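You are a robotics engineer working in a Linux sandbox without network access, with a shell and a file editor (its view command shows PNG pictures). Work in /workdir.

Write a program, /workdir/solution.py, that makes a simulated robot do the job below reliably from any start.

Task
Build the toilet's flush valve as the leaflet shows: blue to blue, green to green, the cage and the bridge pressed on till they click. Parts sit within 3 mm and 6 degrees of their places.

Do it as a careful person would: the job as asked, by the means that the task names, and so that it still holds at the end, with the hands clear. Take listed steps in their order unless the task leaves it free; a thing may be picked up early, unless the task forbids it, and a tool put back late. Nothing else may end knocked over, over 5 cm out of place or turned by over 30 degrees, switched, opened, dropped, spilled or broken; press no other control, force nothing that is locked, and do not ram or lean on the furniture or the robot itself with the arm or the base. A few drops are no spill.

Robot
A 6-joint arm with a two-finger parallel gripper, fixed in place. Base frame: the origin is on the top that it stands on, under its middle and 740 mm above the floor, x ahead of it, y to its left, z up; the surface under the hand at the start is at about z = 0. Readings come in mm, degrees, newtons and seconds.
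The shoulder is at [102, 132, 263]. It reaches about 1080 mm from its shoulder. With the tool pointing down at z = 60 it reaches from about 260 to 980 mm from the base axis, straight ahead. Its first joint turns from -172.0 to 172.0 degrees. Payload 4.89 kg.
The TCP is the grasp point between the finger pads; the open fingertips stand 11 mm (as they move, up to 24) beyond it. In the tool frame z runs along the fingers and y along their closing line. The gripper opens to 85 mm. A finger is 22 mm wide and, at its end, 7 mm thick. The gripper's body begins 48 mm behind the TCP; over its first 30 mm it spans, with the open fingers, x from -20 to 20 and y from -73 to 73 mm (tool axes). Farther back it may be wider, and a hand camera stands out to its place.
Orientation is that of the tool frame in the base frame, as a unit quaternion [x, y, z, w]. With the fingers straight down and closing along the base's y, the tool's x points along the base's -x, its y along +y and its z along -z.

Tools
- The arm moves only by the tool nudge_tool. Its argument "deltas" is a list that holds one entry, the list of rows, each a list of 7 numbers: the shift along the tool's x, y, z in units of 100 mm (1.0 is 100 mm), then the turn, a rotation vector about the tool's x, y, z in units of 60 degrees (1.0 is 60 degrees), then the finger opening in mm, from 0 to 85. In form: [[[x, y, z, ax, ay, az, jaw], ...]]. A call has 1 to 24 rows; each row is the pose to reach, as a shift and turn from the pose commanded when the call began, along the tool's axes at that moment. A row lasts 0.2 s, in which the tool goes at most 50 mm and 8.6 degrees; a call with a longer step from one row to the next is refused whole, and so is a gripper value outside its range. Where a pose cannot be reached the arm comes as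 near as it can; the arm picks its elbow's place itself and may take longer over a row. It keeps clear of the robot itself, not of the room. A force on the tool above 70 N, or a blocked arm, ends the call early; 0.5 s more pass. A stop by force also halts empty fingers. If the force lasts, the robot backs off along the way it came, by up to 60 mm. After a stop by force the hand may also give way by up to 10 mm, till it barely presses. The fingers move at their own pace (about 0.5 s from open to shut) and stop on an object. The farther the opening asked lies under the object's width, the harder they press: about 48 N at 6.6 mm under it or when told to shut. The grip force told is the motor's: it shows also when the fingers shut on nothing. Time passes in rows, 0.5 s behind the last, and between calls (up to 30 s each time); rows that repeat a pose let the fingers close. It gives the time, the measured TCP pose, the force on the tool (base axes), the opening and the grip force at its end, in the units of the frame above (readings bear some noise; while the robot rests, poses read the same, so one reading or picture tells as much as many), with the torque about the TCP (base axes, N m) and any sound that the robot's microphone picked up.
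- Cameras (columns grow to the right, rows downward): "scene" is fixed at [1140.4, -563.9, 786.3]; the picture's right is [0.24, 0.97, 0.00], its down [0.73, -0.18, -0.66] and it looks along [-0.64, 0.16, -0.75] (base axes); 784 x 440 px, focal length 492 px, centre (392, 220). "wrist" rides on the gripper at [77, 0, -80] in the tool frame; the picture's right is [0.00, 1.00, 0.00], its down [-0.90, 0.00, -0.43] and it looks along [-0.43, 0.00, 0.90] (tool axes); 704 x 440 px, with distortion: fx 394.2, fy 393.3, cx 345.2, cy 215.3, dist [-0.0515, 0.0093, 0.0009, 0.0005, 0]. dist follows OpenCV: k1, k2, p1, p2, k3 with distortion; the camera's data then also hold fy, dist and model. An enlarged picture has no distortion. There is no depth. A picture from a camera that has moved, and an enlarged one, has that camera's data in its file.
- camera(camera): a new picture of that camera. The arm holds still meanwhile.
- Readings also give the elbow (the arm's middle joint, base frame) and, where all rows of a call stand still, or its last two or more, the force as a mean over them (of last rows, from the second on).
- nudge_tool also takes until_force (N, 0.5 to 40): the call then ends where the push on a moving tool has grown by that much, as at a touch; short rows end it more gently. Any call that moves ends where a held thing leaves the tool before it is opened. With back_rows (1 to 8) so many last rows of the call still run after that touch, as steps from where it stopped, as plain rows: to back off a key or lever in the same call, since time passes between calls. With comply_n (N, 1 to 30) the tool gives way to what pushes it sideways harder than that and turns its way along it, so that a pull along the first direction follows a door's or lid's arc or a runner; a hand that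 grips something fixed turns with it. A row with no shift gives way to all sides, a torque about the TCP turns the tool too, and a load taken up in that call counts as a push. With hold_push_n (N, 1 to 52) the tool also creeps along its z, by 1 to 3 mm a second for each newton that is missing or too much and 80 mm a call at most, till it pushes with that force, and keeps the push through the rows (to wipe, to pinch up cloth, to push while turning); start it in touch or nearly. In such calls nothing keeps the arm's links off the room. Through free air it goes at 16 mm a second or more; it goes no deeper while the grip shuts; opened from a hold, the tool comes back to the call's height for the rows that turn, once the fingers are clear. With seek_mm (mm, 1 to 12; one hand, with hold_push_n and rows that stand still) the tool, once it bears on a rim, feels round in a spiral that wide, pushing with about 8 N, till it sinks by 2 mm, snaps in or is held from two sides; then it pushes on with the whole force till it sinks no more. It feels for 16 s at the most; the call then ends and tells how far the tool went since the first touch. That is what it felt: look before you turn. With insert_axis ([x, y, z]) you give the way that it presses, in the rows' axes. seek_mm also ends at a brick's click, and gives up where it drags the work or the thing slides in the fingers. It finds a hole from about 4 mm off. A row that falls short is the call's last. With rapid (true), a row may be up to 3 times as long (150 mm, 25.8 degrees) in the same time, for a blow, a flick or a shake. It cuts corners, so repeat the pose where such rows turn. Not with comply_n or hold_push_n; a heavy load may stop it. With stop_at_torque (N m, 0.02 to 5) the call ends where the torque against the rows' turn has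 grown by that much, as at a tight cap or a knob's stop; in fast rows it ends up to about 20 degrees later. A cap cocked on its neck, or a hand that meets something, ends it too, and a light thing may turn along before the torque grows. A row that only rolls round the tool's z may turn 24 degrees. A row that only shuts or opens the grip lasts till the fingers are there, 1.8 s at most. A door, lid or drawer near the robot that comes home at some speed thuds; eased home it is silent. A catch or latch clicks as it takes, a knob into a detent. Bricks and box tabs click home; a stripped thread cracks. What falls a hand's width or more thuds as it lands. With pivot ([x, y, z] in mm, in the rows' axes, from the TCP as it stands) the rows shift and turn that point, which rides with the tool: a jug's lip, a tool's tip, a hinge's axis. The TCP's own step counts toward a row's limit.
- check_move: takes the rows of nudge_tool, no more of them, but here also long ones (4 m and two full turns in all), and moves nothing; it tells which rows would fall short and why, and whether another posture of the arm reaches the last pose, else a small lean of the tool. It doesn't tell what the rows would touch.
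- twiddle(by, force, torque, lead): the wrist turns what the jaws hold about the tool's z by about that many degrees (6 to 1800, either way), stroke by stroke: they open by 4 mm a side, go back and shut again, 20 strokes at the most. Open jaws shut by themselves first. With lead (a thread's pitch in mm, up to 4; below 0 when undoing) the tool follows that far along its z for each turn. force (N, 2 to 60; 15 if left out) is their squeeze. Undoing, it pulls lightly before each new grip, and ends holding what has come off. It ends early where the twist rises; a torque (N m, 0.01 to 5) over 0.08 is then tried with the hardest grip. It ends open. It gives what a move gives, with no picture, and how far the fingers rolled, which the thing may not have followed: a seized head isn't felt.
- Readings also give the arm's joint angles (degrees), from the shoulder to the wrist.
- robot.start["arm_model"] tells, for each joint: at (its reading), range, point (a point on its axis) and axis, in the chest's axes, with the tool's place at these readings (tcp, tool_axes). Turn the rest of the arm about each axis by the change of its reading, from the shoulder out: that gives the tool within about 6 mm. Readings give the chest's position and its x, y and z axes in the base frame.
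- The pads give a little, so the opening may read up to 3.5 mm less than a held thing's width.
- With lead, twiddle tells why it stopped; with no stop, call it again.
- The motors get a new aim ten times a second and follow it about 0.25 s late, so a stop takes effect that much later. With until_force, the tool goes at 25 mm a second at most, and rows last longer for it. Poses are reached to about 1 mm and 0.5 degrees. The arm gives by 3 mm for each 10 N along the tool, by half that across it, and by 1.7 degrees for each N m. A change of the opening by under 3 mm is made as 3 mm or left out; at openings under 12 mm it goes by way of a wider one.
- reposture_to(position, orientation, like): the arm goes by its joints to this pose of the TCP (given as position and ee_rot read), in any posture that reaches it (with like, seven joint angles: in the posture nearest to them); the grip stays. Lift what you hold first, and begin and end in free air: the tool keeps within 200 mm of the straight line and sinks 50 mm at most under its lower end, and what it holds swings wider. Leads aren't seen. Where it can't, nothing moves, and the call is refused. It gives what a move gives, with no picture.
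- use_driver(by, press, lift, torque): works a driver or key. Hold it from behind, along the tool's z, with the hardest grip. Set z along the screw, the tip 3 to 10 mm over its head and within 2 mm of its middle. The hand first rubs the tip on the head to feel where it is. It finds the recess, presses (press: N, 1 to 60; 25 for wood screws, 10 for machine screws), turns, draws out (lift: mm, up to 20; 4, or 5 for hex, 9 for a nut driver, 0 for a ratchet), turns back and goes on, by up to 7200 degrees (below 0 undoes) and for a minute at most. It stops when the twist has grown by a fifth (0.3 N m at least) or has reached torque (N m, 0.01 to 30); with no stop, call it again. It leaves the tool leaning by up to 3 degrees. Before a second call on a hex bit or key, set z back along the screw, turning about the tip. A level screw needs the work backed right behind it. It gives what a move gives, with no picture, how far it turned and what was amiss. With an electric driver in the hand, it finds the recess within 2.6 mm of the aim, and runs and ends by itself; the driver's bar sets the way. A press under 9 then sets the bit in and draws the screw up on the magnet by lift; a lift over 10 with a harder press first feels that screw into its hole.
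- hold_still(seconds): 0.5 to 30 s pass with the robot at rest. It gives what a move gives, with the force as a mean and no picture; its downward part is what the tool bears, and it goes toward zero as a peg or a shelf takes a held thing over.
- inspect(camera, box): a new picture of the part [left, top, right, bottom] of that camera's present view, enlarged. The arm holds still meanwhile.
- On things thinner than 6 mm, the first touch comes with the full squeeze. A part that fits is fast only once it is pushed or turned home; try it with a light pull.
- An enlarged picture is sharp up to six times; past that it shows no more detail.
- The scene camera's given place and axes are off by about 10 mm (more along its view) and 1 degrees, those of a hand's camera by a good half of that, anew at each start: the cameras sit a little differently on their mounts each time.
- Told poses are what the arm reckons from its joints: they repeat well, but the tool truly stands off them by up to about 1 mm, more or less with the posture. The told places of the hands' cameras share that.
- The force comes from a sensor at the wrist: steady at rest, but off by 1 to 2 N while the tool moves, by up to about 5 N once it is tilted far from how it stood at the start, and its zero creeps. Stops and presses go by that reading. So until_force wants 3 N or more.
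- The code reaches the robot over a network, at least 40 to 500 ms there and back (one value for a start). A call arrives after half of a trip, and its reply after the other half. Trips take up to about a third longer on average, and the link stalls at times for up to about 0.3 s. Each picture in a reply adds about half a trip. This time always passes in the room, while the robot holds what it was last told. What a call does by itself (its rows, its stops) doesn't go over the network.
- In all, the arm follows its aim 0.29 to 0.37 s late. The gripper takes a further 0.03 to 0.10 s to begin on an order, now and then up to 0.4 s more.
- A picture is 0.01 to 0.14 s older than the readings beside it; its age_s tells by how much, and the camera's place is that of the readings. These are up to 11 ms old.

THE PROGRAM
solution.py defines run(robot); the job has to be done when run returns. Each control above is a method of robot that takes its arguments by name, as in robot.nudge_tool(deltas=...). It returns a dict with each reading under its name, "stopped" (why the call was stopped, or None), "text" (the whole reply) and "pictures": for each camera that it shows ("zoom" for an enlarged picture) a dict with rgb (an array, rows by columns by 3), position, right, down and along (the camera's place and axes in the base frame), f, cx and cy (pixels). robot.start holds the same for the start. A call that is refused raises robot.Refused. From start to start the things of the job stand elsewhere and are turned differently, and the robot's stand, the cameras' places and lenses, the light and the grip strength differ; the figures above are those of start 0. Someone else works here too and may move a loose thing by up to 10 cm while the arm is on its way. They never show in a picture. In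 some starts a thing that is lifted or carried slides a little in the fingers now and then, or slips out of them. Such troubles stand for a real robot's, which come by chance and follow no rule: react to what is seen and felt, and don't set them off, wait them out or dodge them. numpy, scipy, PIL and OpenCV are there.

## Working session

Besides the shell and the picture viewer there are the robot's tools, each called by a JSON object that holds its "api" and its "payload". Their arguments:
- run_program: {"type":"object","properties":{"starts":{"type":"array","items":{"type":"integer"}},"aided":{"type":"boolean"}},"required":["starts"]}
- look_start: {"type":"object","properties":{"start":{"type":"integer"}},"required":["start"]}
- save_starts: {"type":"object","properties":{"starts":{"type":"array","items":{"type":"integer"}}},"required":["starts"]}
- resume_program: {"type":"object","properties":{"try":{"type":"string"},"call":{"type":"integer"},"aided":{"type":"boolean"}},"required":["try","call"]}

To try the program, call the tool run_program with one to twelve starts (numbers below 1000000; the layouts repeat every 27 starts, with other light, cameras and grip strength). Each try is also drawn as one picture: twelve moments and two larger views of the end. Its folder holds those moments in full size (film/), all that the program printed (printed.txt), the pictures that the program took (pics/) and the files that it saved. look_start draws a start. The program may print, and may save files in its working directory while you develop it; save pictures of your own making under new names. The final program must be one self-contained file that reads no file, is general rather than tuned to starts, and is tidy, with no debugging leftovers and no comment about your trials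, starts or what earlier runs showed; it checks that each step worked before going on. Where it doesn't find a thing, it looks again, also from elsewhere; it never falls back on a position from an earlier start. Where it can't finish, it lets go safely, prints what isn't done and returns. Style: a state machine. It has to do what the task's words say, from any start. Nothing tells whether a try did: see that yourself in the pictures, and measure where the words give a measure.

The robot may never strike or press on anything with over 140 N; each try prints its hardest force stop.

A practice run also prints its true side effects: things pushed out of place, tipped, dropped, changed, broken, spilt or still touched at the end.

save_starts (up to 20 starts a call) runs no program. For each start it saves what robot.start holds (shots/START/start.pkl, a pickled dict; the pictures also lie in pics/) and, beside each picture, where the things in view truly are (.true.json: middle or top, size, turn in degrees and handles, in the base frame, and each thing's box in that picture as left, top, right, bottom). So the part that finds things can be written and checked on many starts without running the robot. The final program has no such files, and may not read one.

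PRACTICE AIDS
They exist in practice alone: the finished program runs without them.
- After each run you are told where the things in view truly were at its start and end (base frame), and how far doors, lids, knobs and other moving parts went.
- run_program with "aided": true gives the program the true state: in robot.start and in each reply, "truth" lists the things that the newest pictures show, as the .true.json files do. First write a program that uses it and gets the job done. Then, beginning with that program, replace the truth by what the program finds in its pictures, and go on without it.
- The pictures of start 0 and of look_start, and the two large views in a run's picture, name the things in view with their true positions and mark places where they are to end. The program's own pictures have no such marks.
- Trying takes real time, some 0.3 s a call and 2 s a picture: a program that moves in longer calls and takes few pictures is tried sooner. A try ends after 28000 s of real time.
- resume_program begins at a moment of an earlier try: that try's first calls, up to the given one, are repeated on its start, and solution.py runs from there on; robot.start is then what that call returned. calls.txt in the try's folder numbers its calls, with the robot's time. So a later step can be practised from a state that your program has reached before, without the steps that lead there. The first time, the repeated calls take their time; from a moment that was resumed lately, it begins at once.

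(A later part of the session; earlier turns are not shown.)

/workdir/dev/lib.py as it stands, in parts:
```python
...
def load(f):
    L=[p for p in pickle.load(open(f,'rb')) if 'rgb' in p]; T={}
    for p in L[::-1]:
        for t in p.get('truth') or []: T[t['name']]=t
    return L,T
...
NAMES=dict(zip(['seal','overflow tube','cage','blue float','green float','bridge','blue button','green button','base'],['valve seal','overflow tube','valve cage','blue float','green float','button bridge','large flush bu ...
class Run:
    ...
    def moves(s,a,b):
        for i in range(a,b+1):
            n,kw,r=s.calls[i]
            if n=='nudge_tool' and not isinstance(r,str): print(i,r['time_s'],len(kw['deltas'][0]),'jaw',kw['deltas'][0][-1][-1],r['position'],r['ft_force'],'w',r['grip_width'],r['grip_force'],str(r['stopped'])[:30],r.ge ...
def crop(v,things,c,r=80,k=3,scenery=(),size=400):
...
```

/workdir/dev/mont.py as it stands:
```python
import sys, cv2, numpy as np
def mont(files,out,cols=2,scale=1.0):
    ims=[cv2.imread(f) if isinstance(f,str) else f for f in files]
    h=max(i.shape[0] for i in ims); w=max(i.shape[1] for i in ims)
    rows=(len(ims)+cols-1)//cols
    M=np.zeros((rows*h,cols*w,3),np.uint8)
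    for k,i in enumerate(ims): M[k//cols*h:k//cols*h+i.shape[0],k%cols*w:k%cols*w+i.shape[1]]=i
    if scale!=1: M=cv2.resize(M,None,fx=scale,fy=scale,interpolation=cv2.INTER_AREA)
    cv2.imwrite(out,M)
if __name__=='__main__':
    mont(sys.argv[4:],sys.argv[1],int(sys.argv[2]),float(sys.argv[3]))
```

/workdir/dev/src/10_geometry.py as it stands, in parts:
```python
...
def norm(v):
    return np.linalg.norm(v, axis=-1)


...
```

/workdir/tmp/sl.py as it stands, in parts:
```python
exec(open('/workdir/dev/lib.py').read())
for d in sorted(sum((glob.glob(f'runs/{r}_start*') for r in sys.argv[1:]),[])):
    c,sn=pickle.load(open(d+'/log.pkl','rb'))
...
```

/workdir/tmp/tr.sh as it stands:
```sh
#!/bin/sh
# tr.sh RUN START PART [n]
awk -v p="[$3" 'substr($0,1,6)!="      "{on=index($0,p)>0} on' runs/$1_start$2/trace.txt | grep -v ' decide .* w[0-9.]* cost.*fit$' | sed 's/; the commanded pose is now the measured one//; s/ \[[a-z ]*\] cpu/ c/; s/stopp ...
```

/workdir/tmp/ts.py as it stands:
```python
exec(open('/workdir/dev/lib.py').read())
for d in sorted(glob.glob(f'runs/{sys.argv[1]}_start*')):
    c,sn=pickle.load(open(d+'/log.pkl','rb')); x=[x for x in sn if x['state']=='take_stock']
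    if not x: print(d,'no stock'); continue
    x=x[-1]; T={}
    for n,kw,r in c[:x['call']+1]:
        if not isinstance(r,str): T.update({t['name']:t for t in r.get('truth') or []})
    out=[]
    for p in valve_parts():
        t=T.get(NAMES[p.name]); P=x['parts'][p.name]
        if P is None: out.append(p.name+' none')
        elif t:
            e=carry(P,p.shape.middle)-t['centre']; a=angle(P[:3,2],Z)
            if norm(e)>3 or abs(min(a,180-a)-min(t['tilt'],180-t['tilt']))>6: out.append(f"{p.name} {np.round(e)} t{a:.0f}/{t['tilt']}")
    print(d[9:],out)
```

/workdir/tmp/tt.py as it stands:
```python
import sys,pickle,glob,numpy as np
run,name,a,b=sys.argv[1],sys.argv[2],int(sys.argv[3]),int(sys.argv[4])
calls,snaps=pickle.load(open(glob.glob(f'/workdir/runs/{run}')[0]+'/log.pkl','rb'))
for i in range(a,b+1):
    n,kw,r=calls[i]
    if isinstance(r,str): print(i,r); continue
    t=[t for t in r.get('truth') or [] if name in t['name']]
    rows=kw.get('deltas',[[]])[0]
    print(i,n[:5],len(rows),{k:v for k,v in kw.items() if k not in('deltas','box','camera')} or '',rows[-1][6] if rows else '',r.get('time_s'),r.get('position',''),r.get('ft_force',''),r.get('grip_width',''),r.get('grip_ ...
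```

```bash
cd /workdir; tmp/tr.sh 020 61 "green button" 70 | grep -v "track base\|under" | cut -c1-125 | head -34; python3 tmp/tt.py 020_start61 small 138 189 | grep -v inspe | awk -F'|' '{print substr($1,1,4) $2}' | uniq -f1 | tr '\n' ';' | cut -c1-1200; echo;  tmp/tr.sh 020 61 "bridge" 12 | cut -c1-125
```

```text
 394.3 #138 v38 tick_off c0 at [277.3, -520.0, 256.4] w34.6
 394.3 #138 v38 decide c3 at [277.3, -520.0, 256.4] w34.6 cost30 lean0 open40.6 
 401.2 #140 v39 approach c1 at [390.4, -790.6, 127.8] w40.3 cost29 lean0 open40.6 
      track green button share1.00 [0.4, -0.1, -0.3] mark0.68
 410.0 #143 v39 grasp c0 at [390.8, -790.5, 51.6] w40.3
 413.0 #144 v39 recover c0 at [390.8, -790.5, 193.0] w40.3
 413.0 #144 v39 decide c3 at [390.8, -790.5, 193.0] w40.3 cost29 lean0 open40.6 
 418.1 #146 v40 approach c1 at [389.8, -791.2, 127.2] w40.3 cost29 lean0 open40.6 
      track green button share1.00 [-49.8, 41.5, 1.9] mark0.72 fresh
 418.1 #146 v40 decide c9 at [389.8, -791.2, 127.2] w40.3 cost126 lean30 open40.6 
 432.3 #148 v41 approach c1 at [346.9, -742.0, 130.6] w40.3 cost124 lean30 open40.6 
      track green button share1.00 [-1.3, 0.2, -1.5] mark0.67
 445.1 #152 v41 grasp c0 at [346.6, -740.9, 133.6] w18.2
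 445.1 #152 v41 decide c0 at [346.6, -740.9, 133.6] w18.2 cost124 lean30 open40.6 
 452.3 #154 v41 bring c0 at [9.4, -582.1, 192.3] w18.2 cost86 lean60 open26.6 
 452.3 #155 v42 align c0 at [9.9, -582.4, 192.3] w18.2 cost37 lean60 open26.6 
      held [0.1, -0.0, 0.2] [0.0, -0.1, 0.0] share1.00 mark0.61
 462.3 #157 v42 insert c0 at [8.8, -582.6, 21.6] w18.2
 466.7 #159 v42 release c0 at [8.8, -582.3, 126.1] w26.9
 466.7 #159 v42 decide c7 at [8.8, -582.3, 126.1] w26.9 cost166 lean15 open40.6 
 478.6 #161 v43 approach c1 at [-2.8, -575.8, 128.7] w40.6 cost161 lean15 open40.6 
      track green button share1.00 [-2.6, -4.0, -0.2] mark0.55 fresh
 491.3 #165 v43 grasp c0 at [-5.3, -579.1, 132.9] w18.2
 491.3 #165 v43 decide c0 at [-5.3, -579.1, 132.9] w18.2 cost161 lean15 open40.6 
 495.1 #166 v43 bring c0 at [120.6, -574.1, 199.3] w18.2 cost146 lean15 open26.6 
 495.1 #167 v44 align c0 at [120.6, -574.5, 199.3] w18.2 cost12 lean15 open26.6 
      held [-0.0, 0.0, 0.1] [0.0, -0.1, -0.0] share1.00 mark0.68
 505.1 #169 v44 insert c0 at [120.6, -575.1, 27.5] w18.2
 509.1 #171 v44 release c0 at [120.8, -574.0, 130.4] w26.9
 509.1 #171 v44 decide c8 at [120.8, -574.0, 130.4] w26.9 cost114 lean32 open40.6 
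 521.6 #173 v45 approach c1 at [120.8, -554.4, 129.7] w40.6 cost111 lean30 open40.6 
      track green button share1.00 [-0.3, 1.5, 1.9] mark0.51 fresh
 534.5 #177 v45 grasp c0 at [120.6, -552.7, 134.2] w18.2
 534.5 #177 v45 decide c0 at [120.6, -552.7, 134.2] w18.2 cost111 lean30 open40.6 
139  [390.0, -790.0, 22.0] y-172.0 t0;141  [339.0, -749.0, 22.0] y-88.0 t180;152  [339.0, -749.0, 122.0] y-88.0 t180;153  [34.0, -603.0, 164.0] y43.0 t97;154  [0.0, -576.0, 181.0] y60.0 t90;156  [-1.0, -577.0, 93.0] y60.0 t90;157  [-1.0, -577.0, 11.0] y60.0 t90;158  [-3.0, -580.0, 9.0] y60.0 t90;164  [-3.0, -581.0, 9.0] y61.0 t90;165  [-3.0, -580.0, 115.0] y61.0 t90;166  [121.0, -576.0, 181.0] y0.0 t90;168  [121.0, -577.0, 92.0] y0.0 t90;169  [121.0, -577.0, 9.0] y0.0 t90;177  [121.0, -577.0, 112.0] y0.0 t90;178  [198.0, -564.0, 215.0] y81.0 t61;179  [299.0, -524.0, 186.0] y154.0 t2;181  [300.0, -522.0, 192.0] y169.0 t4;182  [300.0, -522.0, 167.0] y169.0 t4;184  [300.0, -522.0, 138.0] y169.0 t4;186  [299.0, -523.0, 134.0] y170.0 t0;

 243.7 #94 v28 tick_off c0 at [352.3, -511.3, 202.5] w44.8
 243.7 #94 v28 decide c29 at [352.3, -511.3, 202.5] w44.8 cost112 lean9 open85 
 277.7 #96 v29 approach c6 at [491.8, -812.2, 122.2] w84.8 cost113 lean15 open85 
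      track bridge share1.00 [0.0, -0.1, 0.3] mark0.70
 293.7 #99 v29 grasp c0 at [496.4, -823.8, 152.9] w80.0
 293.7 #99 v29 decide c0 at [496.4, -823.8, 152.9] w80.0 cost113 lean15 open85 
 301.0 #101 v29 bring c1 at [58.4, -682.9, 185.9] w80.0 cost65 lean16 open85 
 301.0 #102 v30 align c0 at [58.5, -683.1, 185.9] w80.0 cost16 lean16 open85 
      held [0.0, -0.0, -0.2] [-0.1, 0.1, -0.1] share1.00 mark0.73
 310.0 #104 v30 insert c0 at [58.5, -683.1, 39.7] w80.0
 314.2 #106 v30 release c0 at [58.3, -682.9, 118.4] w85.1
 314.2 #106 v30 decide c1 at [58.3, -682.9, 118.4] w85.1 cost20 lean0 open60 
```

```bash
cd /workdir; cat > tmp/mv.py <<'E'
exec(open('/workdir/dev/lib.py').read())
for d in sorted(sum((glob.glob(f'runs/{r}_start*') for r in sys.argv[1:]),[])):
    try: c,sn=pickle.load(open(d+'/log.pkl','rb'))
    except Exception: continue
    T={}
    for k,(n,kw,r) in enumerate(c):
        if isinstance(r,str): continue
        for t in r.get('truth') or []:
            o=T.get(t['name']); T[t['name']]=t
            if o and t['name'] in NAMES.values() and o['centre'][2]<65 and t['centre'][2]<65 and 25<norm(np.subtract(t['centre'],o['centre'])[:2])<130 and r.get('grip_force',0)<2:
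                print(d[5:],k,t['name'],o['centre'],o['tilt'],o['yaw'],'->',t['centre'],t['tilt'],t['yaw'])
E
python3 tmp/mv.py 016 018 019 020; python3 tmp/ts.py 020
```

```text
016_start0 102 button bridge [320.0, -142.0, 29.0] 9 -43.0 -> [264.0, -88.0, 18.0] 0 -46.0
016_start1 135 small flush button [297.0, -834.0, 22.0] 0 -8.0 -> [257.0, -882.0, 14.0] 90 91.0
016_start10 108 green float [202.0, -668.0, 18.0] 0 14.0 -> [255.0, -658.0, 18.0] 0 13.0
016_start16 15 valve seal [217.0, -265.0, 9.0] 0 81.0 -> [188.0, -189.0, 9.0] 0 80.0
016_start6 14 valve cage [252.0, -247.0, 33.0] 90 24.0 -> [311.0, -260.0, 33.0] 90 81.0
016_start7 22 valve seal [-1147.0, 517.0, -716.0] 90 140.0 -> [-1170.0, 537.0, -716.0] 90 -40.0
016_start7 23 valve seal [-1170.0, 537.0, -716.0] 90 -40.0 -> [-1211.0, 571.0, -716.0] 90 140.0
018_start9 118 large flush button [247.0, -749.0, 22.0] 0 -15.0 -> [303.0, -730.0, 18.0] 90 -70.0
019_start12 12 flush valve base [320.0, -551.0, 63.0] 0 -152.0 -> [380.0, -543.0, 63.0] 0 -156.0
019_start19 116 button bridge [349.0, -939.0, 18.0] 0 177.0 -> [273.0, -972.0, 18.0] 0 178.0
019_start34 95 button bridge [493.0, -821.0, 27.0] 7 -160.0 -> [578.0, -865.0, 18.0] 0 -155.0
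019_start40 29 valve seal [499.0, -196.0, 5.0] 0 -67.0 -> [456.0, -167.0, 5.0] 0 -65.0
020_start61 141 small flush button [390.0, -790.0, 22.0] 0 -172.0 -> [339.0, -749.0, 22.0] 180 -88.0
start61 []
```

```bash
cd /workdir; ls; wc -l dev/src/*.py; cat dev/build.sh
```

```text
dev
keep
pics
runs
shots
solution.py
start0
tmp
  196 dev/src/10_geometry.py
  111 dev/src/20_models.py
  322 dev/src/30_vision.py
  288 dev/src/40_bench.py
  125 dev/src/50_arm.py
  365 dev/src/60_plan.py
   79 dev/src/70_hand.py
  389 dev/src/80_job.py
 1875 total
#!/bin/sh
# dev/build.sh [final]
cd /workdir; python3 - "$1" <<'P'
import glob,sys
s='\n\n'.join(open(f).read().strip('\n')+'\n' for f in sorted(glob.glob('dev/src/*.py')))
if sys.argv[1]!='final': s+=open('dev/tail.py').read()
open('solution.py','w').write(s); compile(s,'s','exec'); print(len(s.splitlines()),'lines')
P
```

```bash
cd /workdir; cat dev/src/60_plan.py
```

```text
# ---------------------------------------------------------------- planning

PITCHES = (0, 8, 16, 24, 32, 45, 58, 70, 80, 90, 105, 120, 135, 150, 165, 180)
ROCKS = (6, 12)  # how far askew a ring can be taken by its wall
SPINS = [frame(turn=spin * Z) for spin in range(0, 360, 15)]
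STEEPEST, PARKING_COST, LET_GO = 75, 45, 8
LOOSE_HEIGHT, SAFE_HEIGHT = 105, 170  # above all loose things, and above the valve
STRIDE, TURN = 44, 6.5  # the most in one row
NEVER = np.inf


class Hold:
    """A way to hold a part: the tool's pose in the part's frame, and the fingers' opening."""

    def __init__(self, part, pose, width, cost=0.0):
        self.part, self.pose, self.width, self.cost = part, pose, width, cost

    @cached_property
    def fits(self):
        """Whether only the pads touch the part."""
        return hand_shape(self.width + 5.5).gap(carry(inverse(self.pose), self.part.shape.skin)) > 1.6


@cache
def holds_of(part):
    """Holds at all pitches, in groups of the same orientation; long contact near the pads' middle costs least."""
    groups = []
    for grip, pitch in itertools.product(part.grips, {*PITCHES, *np.negative(PITCHES[:-1])}):
        width, low, high, half, turn, offset = grip
        zone = np.array([(x, 0, z) for x in spread(-half, half, 2) for z in spread(low, high, 0.5)])
        axes = FLIP @ frame(turn=pitch * Y)
        x, _, z = carry(inverse(axes), zone).T
        step, holds = max(1.0, (high - low) / 10), []
        shifts = np.arange(-12, 13) * max(3, 1.5 * step)
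        for across, tip in itertools.product(x.mean() + shifts, np.arange(z.min() + 3.5, z.max() + 12, step)):
            touch = (np.abs(x - across) < 10) & (z < tip) & (z > tip - 34)
            contact = np.hypot(np.ptp(x[touch]), np.ptp(z[touch])) if touch.any() else 0
            if contact >= 2.9:
                cost = 20 * max(0, 1 - contact / min(24, high - low)) + 1.5 * abs(x[touch].mean() - across)
                cost += 3 * max(0, 7 - (tip - z[touch].min())) + 0.1 * abs(tip - z[touch].mean() - 12)
                cost += 0.3 * abs(zone[touch, 0].mean())
                pose = frame(turn=turn * Z) @ axes @ frame((across, offset, tip - tip_of(width)))
                holds.append(Hold(part, pose, width, cost))
        groups.append(sorted(holds, key=lambda hold: hold.cost))
        for rock in ROCKS if offset and not pitch else ():
            side = np.sign(offset)
            turn = turned_about(tip_of(width) * Z - side * width / 2 * Y, side * rock * X)
            groups.append([Hold(part, hold.pose @ turn, width, hold.cost + rock / 2) for hold in holds])
    return groups


class Move:
    """Where the tool goes to take or leave a part, with the hold and the fingers' opening there."""

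    def __init__(self, cost=NEVER, tool=None, hold=None, opening=None, goal=None, fitting=False):
        self.cost, self.tool, self.hold, self.opening = cost, tool, hold, opening
        self.goal, self.fitting = goal, fitting  # the pose in which the part is left, and whether that is its seat

    @property
    def short(self):
        """Whether the part is let go above its goal, because the fingers have no room farther down."""
        return (self.tool - self.goal @ self.hold.pose)[2, 3] > 0.5


def cheapest(*moves):
    return min(moves, key=lambda move: move.cost)


def lean_of(tool):
    return np.degrees(np.arccos(np.clip(-tool[2, 2], -1, 1)))


def lean_cost(tool):
    """Leaning costs, and more with the camera on the lower side."""
    return 0.35 * lean_of(tool) + 15 * max(0, -tool[2, 0])


def turning_cost(a, b):
    return np.abs(a - b) @ (0.03, 0.02, 0.02, 0.03, 0.03, 0.025)


def stance_cost(terrain, joints, opening):
    """The cost of standing so, by the room that the hand's body and the arm have."""
    tool, links = arm_at(joints)
    room = terrain.room(carry(tool, hand_points(opening)[1]))
    room = room and min(room, terrain.room(underside(links[1:])))
    if not room:
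        return NEVER
    strain = max(0, 36 - joints[2]) + max(0, joints[2] - 146) + max(0, abs(joints[5]) - 155) + max(0, -100 - joints[0])
    brushing = 2 * max(0, 20 - terrain.shoulder_room(joints[0])) + 60 / (1 + terrain.room(underside(links[:1]))) ** 2
    return 60 / room + 0.6 * strain + brushing


def squared(part, scenery):
    """The part's pose, set exactly level and on the floor if it nearly stands so."""
    up = part.pose[:3, 2] * np.sign(part.pose[2, 2])
    if not part.resting or part.shape.boxes or angle(up, Z) > 3.5:
        return part.pose
    pose = turned_about(part.middle, np.degrees(np.cross(up, Z))) @ part.pose
    above = carry(pose, part.shape.skin)[:, 2].min() - floor_at(part.middle, scenery)
    return raised(pose, -above) if abs(above) < 1.5 else pose


def forms_of(part, pose):
    """The part's pose, and the poses that look the same; a round part gets its y axis level."""
    poses = [pose] + [pose @ frame(2 * part.shape.middle * Z, 180 * X)] * part.reversible
    if part.shape.boxes:
        return poses
    level = [pose @ frame(turn=np.degrees(np.arctan2(pose[2, 1], pose[2, 0])) * Z) for pose in poses]
    return [pose @ spin for pose in level if pose[2, 2] > -0.5 or not part.reversible for spin in SPINS]


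class Planner:
    """Chooses how to take a part and where to bring it."""

    def __init__(self, bench, part, joints, barred=(), parked=0):
        self.bench, self.part, self.joints, self.barred, self.parked = bench, part, joints, barred, parked
        self.others = [thing for thing in bench.scenery if thing is not part]
        self.wide = Surroundings(bench, part)
        self.terrains, self.deliveries = {}, {}

    def near(self, point):
        key = tuple(np.round(point[:2] / 20))
        if key not in self.terrains:
            self.terrains[key] = near_terrain(self.others, point)
        return self.terrains[key]

    def reach_cost(self, tool, opening, rise):
        """The cost of coming straight down to this pose, and the joints there."""
        joints = posture_for(tool)
        if joints is None or posture_for(raised(tool, rise)) is None:
            return NEVER, None
        if any(norm(tool[:3, 3] - other[:3, 3]) < 40 and norm(turn_of(inverse(other) @ tool)) < 25 for other in self.barred):
            return 60 + stance_cost(self.wide, joints, opening), joints
        return stance_cost(self.wide, joints, opening), joints

    def leaving(self, hold, goals, lean, drop, rise, fitting):
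        """The best way to leave the held part in one of the goal poses."""
        best, opening = Move(), min(85, hold.width + LET_GO)
        options = [(goal, goal @ hold.pose) for goal in goals]
        if not options or lean_of(options[0][1]) > lean:
            return best
        fingers = np.vstack([hand_points(hold.width)[0], hand_points(opening)[0]])
        for goal, tool in options:
            terrain = self.near(goal[:3, 3])
            for short in range(drop + 1):
                room = terrain.room(carry(tool, fingers) + short * Z, -0.3)
                cost = (1 + fitting) * lean_cost(tool) + 2 * short + (30 / room if room else NEVER)
                if cost < best.cost:
                    extra, joints = self.reach_cost(raised(tool, short), opening, rise)
                    cost += extra + (turning_cost(joints, self.joints) if extra < NEVER else 0)
                    best = cheapest(best, Move(cost, raised(tool, short), hold, opening, goal, fitting))
                    if joints is None or extra < NEVER:
                        break
        return best

    def seats(self):
        seat = self.bench.base.pose @ frame(self.part.seat)
        return [seat] if self.part.shape.boxes else [seat @ spin for spin in SPINS]

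    def fitting(self, hold, goals, lean):
        part = self.part
        return self.leaving(hold, goals, lean, part.drop, part.entry - part.seat[2] + 20, True)

    def parking(self, hold, rest, cost):
        """The best way to put the part down on the bare table in this rest."""
        centred = frame(-carry(rest, self.part.shape.middle) * (1, 1, 0)) @ rest
        goals = [frame(spot) @ spin @ centred for spot in self.free_spots for spin in SPINS[::2]]
        best = self.leaving(hold, goals, 91, 2, 70, False)
        best.cost += cost
        return best

    @cached_property
    def later_cost(self):
        """What a part that is put down will cost beyond the usual: an awkward seat, and the times it was put down before."""
        return np.clip(self.pressing().cost - 10, 0, 100) + 20 * self.parked

    @cached_property
    def free_spots(self):
        """Places near the valve where the table is seen to be bare and the arm has its full freedom."""
        disc = np.array([carry(spin, r * X) for spin in SPINS for r in np.linspace(15, self.part.shape.radius + 20, 4)])
        spots = [carry(frame(SHOULDER * X, pan * Z), r * X) for pan in range(-96, 121, 3) for r in range(380, 780, 25)]
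        chosen = []
        for spot in sorted(spots, key=lambda spot: norm(spot - self.bench.base.middle) + abs(norm(spot) - 580)):
            if len(chosen) < 4 and all(norm(spot - other) > 100 for other in chosen):
                if self.wide.room(spot + disc + Z, 0.5) > 8 and self.bench.bare(spot + disc):
                    chosen.append(spot)
        return chosen

    def delivery(self, hold, tilt):
        """The best way on with the part in this hold: to its seat, else to the table to be taken better."""
        if hold not in self.deliveries:
            part, about = self.part, frame(turn=180 * Z)
            lying = PARKING_COST * (1 if tilt > 130 else 2.5)
            move = self.fitting(hold, self.seats(), part.lean)
            for rest, cost in ((part.rests[0], PARKING_COST if part.stands else NEVER),
                               (part.rests[1], lying), (about @ part.rests[1] @ about, lying)):
                if move.cost > cost + 15 and move.cost > cost + 15 + self.later_cost:
                    move = cheapest(move, self.parking(hold, rest, cost + self.later_cost))
            self.deliveries[hold] = move
        return self.deliveries[hold]

    def amended(self, move, hold, tilt):
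        """The same delivery with the hold and the valve as they are now; another one if that no longer works."""
        if move.fitting:
            seat = min(self.seats(), key=lambda seat: norm(turn_of(inverse(seat) @ move.goal)))
            same = self.fitting(hold, [seat], self.part.lean + 10)
        else:
            same = self.leaving(hold, [move.goal], 100, 6, 70, False)
        return same if same.cost < NEVER else self.delivery(hold, tilt)

    def taking(self, choice=None):
        """The best way to take the part; at need the fingers come askew, and swivel it as they close."""
        pose = squared(self.part, self.others)
        upright = not self.part.shape.boxes and abs(pose[2, 2]) > 0.9
        for swivels in [(0,)] + [(-15, 15), (-30, 30), (-42, 42)] * (not upright):
            forms = [turned_about(self.part.middle, swivel * Z) @ form for swivel in swivels for form in forms_of(self.part, pose)]
            best = self.best_hold(pose, forms, choice or holds_of(self.part))
            if best.cost < NEVER:
                break
        return best

    def best_hold(self, pose, forms, choice):
        """The best of the holds on these forms of the part's pose, counting in the way to bring it to its place."""
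        part, best, tilt = self.part, Move(), angle(self.part.pose[:3, 2], Z)
        without, with_ = self.near(part.middle), near_terrain(self.others + [Thing(part.shape, pose)], part.middle)
        options = []
        for form, holds in itertools.product(forms, choice):
            tool = form @ holds[0].pose
            if lean_of(tool) < STEEPEST and abs(tool[2, 1]) < 0.6:
                later = 0.7 * lean_of(holds[0].pose) if lean_of(holds[0].pose) <= part.lean else PARKING_COST
                options += [(lean_cost(tool) + hold.cost + min(later, PARKING_COST), form, hold) for hold in holds]
        for least, form, hold in sorted(options, key=first):
            if least + 12 > best.cost:
                break
            tool = form @ hold.pose
            if not hold.fits or lean_cost(tool) + hold.cost + self.deliveries.get(hold, Move(0)).cost + 7 > best.cost:
                continue
            joints = posture_for(tool)
            room, opening = self.finger_room(tool, hold.width, without, with_) if joints is not None else (0, 0)
            if not room:
                continue
            extra = 45 / room + turning_cost(joints, self.joints)
            if least + extra + 7 < best.cost:
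                cost = lean_cost(tool) + hold.cost + extra + self.reach_cost(tool, opening, 60)[0]
                if cost < best.cost:
                    best = cheapest(best, Move(cost + self.delivery(hold, tilt).cost, tool, hold, opening))
        return best

    def finger_room(self, tool, width, without, with_):
        """The most room that the fingers can have on their way down and shut, and the opening that gives it."""
        best, swept = (0, 0), NEVER
        for opening in sorted({min(85, width + more) for more in (0, *self.part.plays)}):
            points = carry(tool, hand_points(opening)[0])
            swept = min(swept, without.room(points, self.part.headroom))
            if swept <= best[0]:
                break
            if opening > width:
                best = max(best, (min(swept, with_.room(points, self.part.headroom)), opening), key=first)
        return best

    def shoving(self):
        """The best way to push the part into the open with shut fingers: from the move's tool pose to its goal."""
        part, best, fingers = self.part, Move(), hand_points(0)[0]
        skin, out = carry(part.pose, part.shape.skin), unit((part.middle - SHOULDER) * (1, 1, 0))
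        without, with_ = self.near(part.middle), near_terrain(self.others + [part], part.middle)
        low, high = skin[:, 2].min(), skin[:, 2].max()
        footprint = np.c_[skin[::3, :2], np.full(len(skin[::3]), low + 3)]
        for spin, length, roll, lean in itertools.product(SPINS, (20, 35), SPINS[::6], (0, 20, 40)):
            way, end = spin[:3, 0], part.middle + length * spin[:3, 0]
            axes = frame(turn=lean * np.cross(out, Z)) @ spin @ roll @ FLIP
            cost = lean_cost(axes) + 30 - self.wide.room(footprint + length * way, 0.5) + 0.2 * abs(norm(end - SHOULDER) - 650)
            cost += 0.2 * max(0, 200 - norm(end - self.bench.base.middle))
            if norm(end - SHOULDER) > max(900, norm(part.middle - SHOULDER)):
                continue
            if cost > best.cost or not all(without.room(skin + 3 * Z + step * way, 0.5) for step in (8, 14, 20, length)):
                continue
            tips = carry(axes, fingers)
            tips, (along, beside) = tips - tips[:, 2].min() * Z, ((skin - part.middle) @ spin[:3, :2]).T
            behind = part.middle + (along[np.abs(beside) < 13].min() - 4) * way
            behind = (behind - tips[tips[:, 2] < 8].mean(0) - np.ptp(tips[tips[:, 2] < 8] @ way) / 2 * way) * (1, 1, 0)
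            for z in np.arange(low + 2, high - 3.5, 1.5):
                start = tips + behind + z * Z
                if with_.room(start, 1) and all(without.room(start + step * way, 1) for step in range(5, length + 9, 5)):
                    tool = frame(start[0] - carry(axes, fingers[0])) @ axes
                    goal = frame((length + 4) * way) @ tool
                    cost += z - low + self.reach_cost(tool, 0, 60)[0] + self.reach_cost(goal, 0, 60)[0]
                    best = cheapest(best, Move(cost, tool, goal=goal))
                    break
        return best

    def pressing(self):
        """The best pose of the tool with its fingertips on top of the seated part."""
        part, best = self.part, Move()
        top = self.bench.base.pose @ frame(part.seat + part.height * Z)
        for spin in SPINS:
            tool = top @ spin @ FLIP @ frame(-tip_of(part.press) * Z)
            room = self.near(top[:3, 3]).room(carry(tool, hand_points(part.press)[0]), 1)
            cost, joints = self.reach_cost(tool, part.press, 40)
            if room and cost < NEVER:
                best = cheapest(best, Move(cost + 30 / room + turning_cost(joints, self.joints), tool))
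        return best


def viewpoint(bench, joints, target, distance, slant=5, unlike=(), subject=None):
    """A pose of the tool from which the wrist camera sees the target, if possible turned well away from earlier views."""
    terrain, mount, best = Surroundings(bench), CAMERA @ bench.wrist_camera.pose, Move()
    for spin, lean, scale in itertools.product(SPINS, (0, -12, -25, 12, 25), (1, 1.25)):
        tool = spin @ FLIP @ frame(turn=lean * Y)
        camera = tool @ mount
        camera[:3, 3] = target - distance * scale * unit(camera[:3, 2] - 0.1 * camera[:3, 1])
        tool = camera @ inverse(mount)
        posture = posture_for(tool)
        if posture is None or tool[2, 3] < SAFE_HEIGHT - 20:
            continue
        cost = turning_cost(posture, joints) + 0.2 * abs(lean - slant) + 30 * (scale - 1)
        cost += 0.5 * max([0] + [80 - norm(turn_of(inverse(view.told) @ camera)) for view in unlike])
        if cost < best.cost:
            sight = np.linspace(camera[:3, 3], target + 0.55 * (camera[:3, 3] - target), 12)
            cost += stance_cost(terrain, posture, 85) + 200 / (1 + terrain.room(carry(tool, hand_points(85)[0])))
            cost += 30 * (not terrain.room(sight))
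            if subject and cost < best.cost:
                cost += 40 * (1 - bench.foresee(subject, tool, [Thing(hand_shape(subject.press), tool)]))
            best = cheapest(best, Move(cost, tool))
    return best.tool


def ascent(pose, rise, stride=20):
    """Joints on the way straight up; where the arm is too short for that, it draws in."""
    way = [joints_of(pose)]
    for height in spread(0, max(rise, 0), stride)[1:]:
        joints = joints_of(raised(pose, height))
        if joints is None or joints[2] < LOWEST_JOINTS[2] - 2:
            break
        way.append(joints)
    while arm_at(way[-1])[0][2, 3] < pose[2, 3] + rise - 1 and way[-1][1] > 0:
        way.append(way[-1] + (0, -2, 2, 0, 0, 0))
    return way


def swing(start, goal, stride):
    """Joints on the way from one posture to another, about a row apart."""
    fine = np.linspace(start, goal, 61)
    poses = [arm_at(joints)[0] for joints in fine]
    rows = np.cumsum([0] + [length_in_rows(inverse(a) @ b, stride) + 1e-6 for a, b in zip(poses, poses[1:])])
    return [start + (goal - start) * t for t in np.interp(spread(0, rows[-1], 0.95), rows, np.linspace(0, 1, 61))]


def length_in_rows(way, stride):
    return max(norm(way[:3, 3]) / stride, norm(turn_of(way)) / TURN)


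def route(terrain, start, goal, points, heights, stride):
    """Poses from start to goal: up, across and down, at the first height that leaves room for these points of the tool."""
    def clear(joints):
        tool, links = arm_at(joints)
        hand = carry(tool, points)
        return hand[:, 2].min() > LOOSE_HEIGHT - 10 and terrain.room(hand) > 16 and terrain.room(underside(links[1:])) > 8

    for height in heights:
        up, down = (ascent(end, height - carry(end, points)[:, 2].min()) for end in (start, goal))
        across = swing(up[-1], down[-1], stride)
        if all(map(clear, across)):
            break
    return [arm_at(joints)[0] for joints in up[1:] + across + down[::-1]]
```

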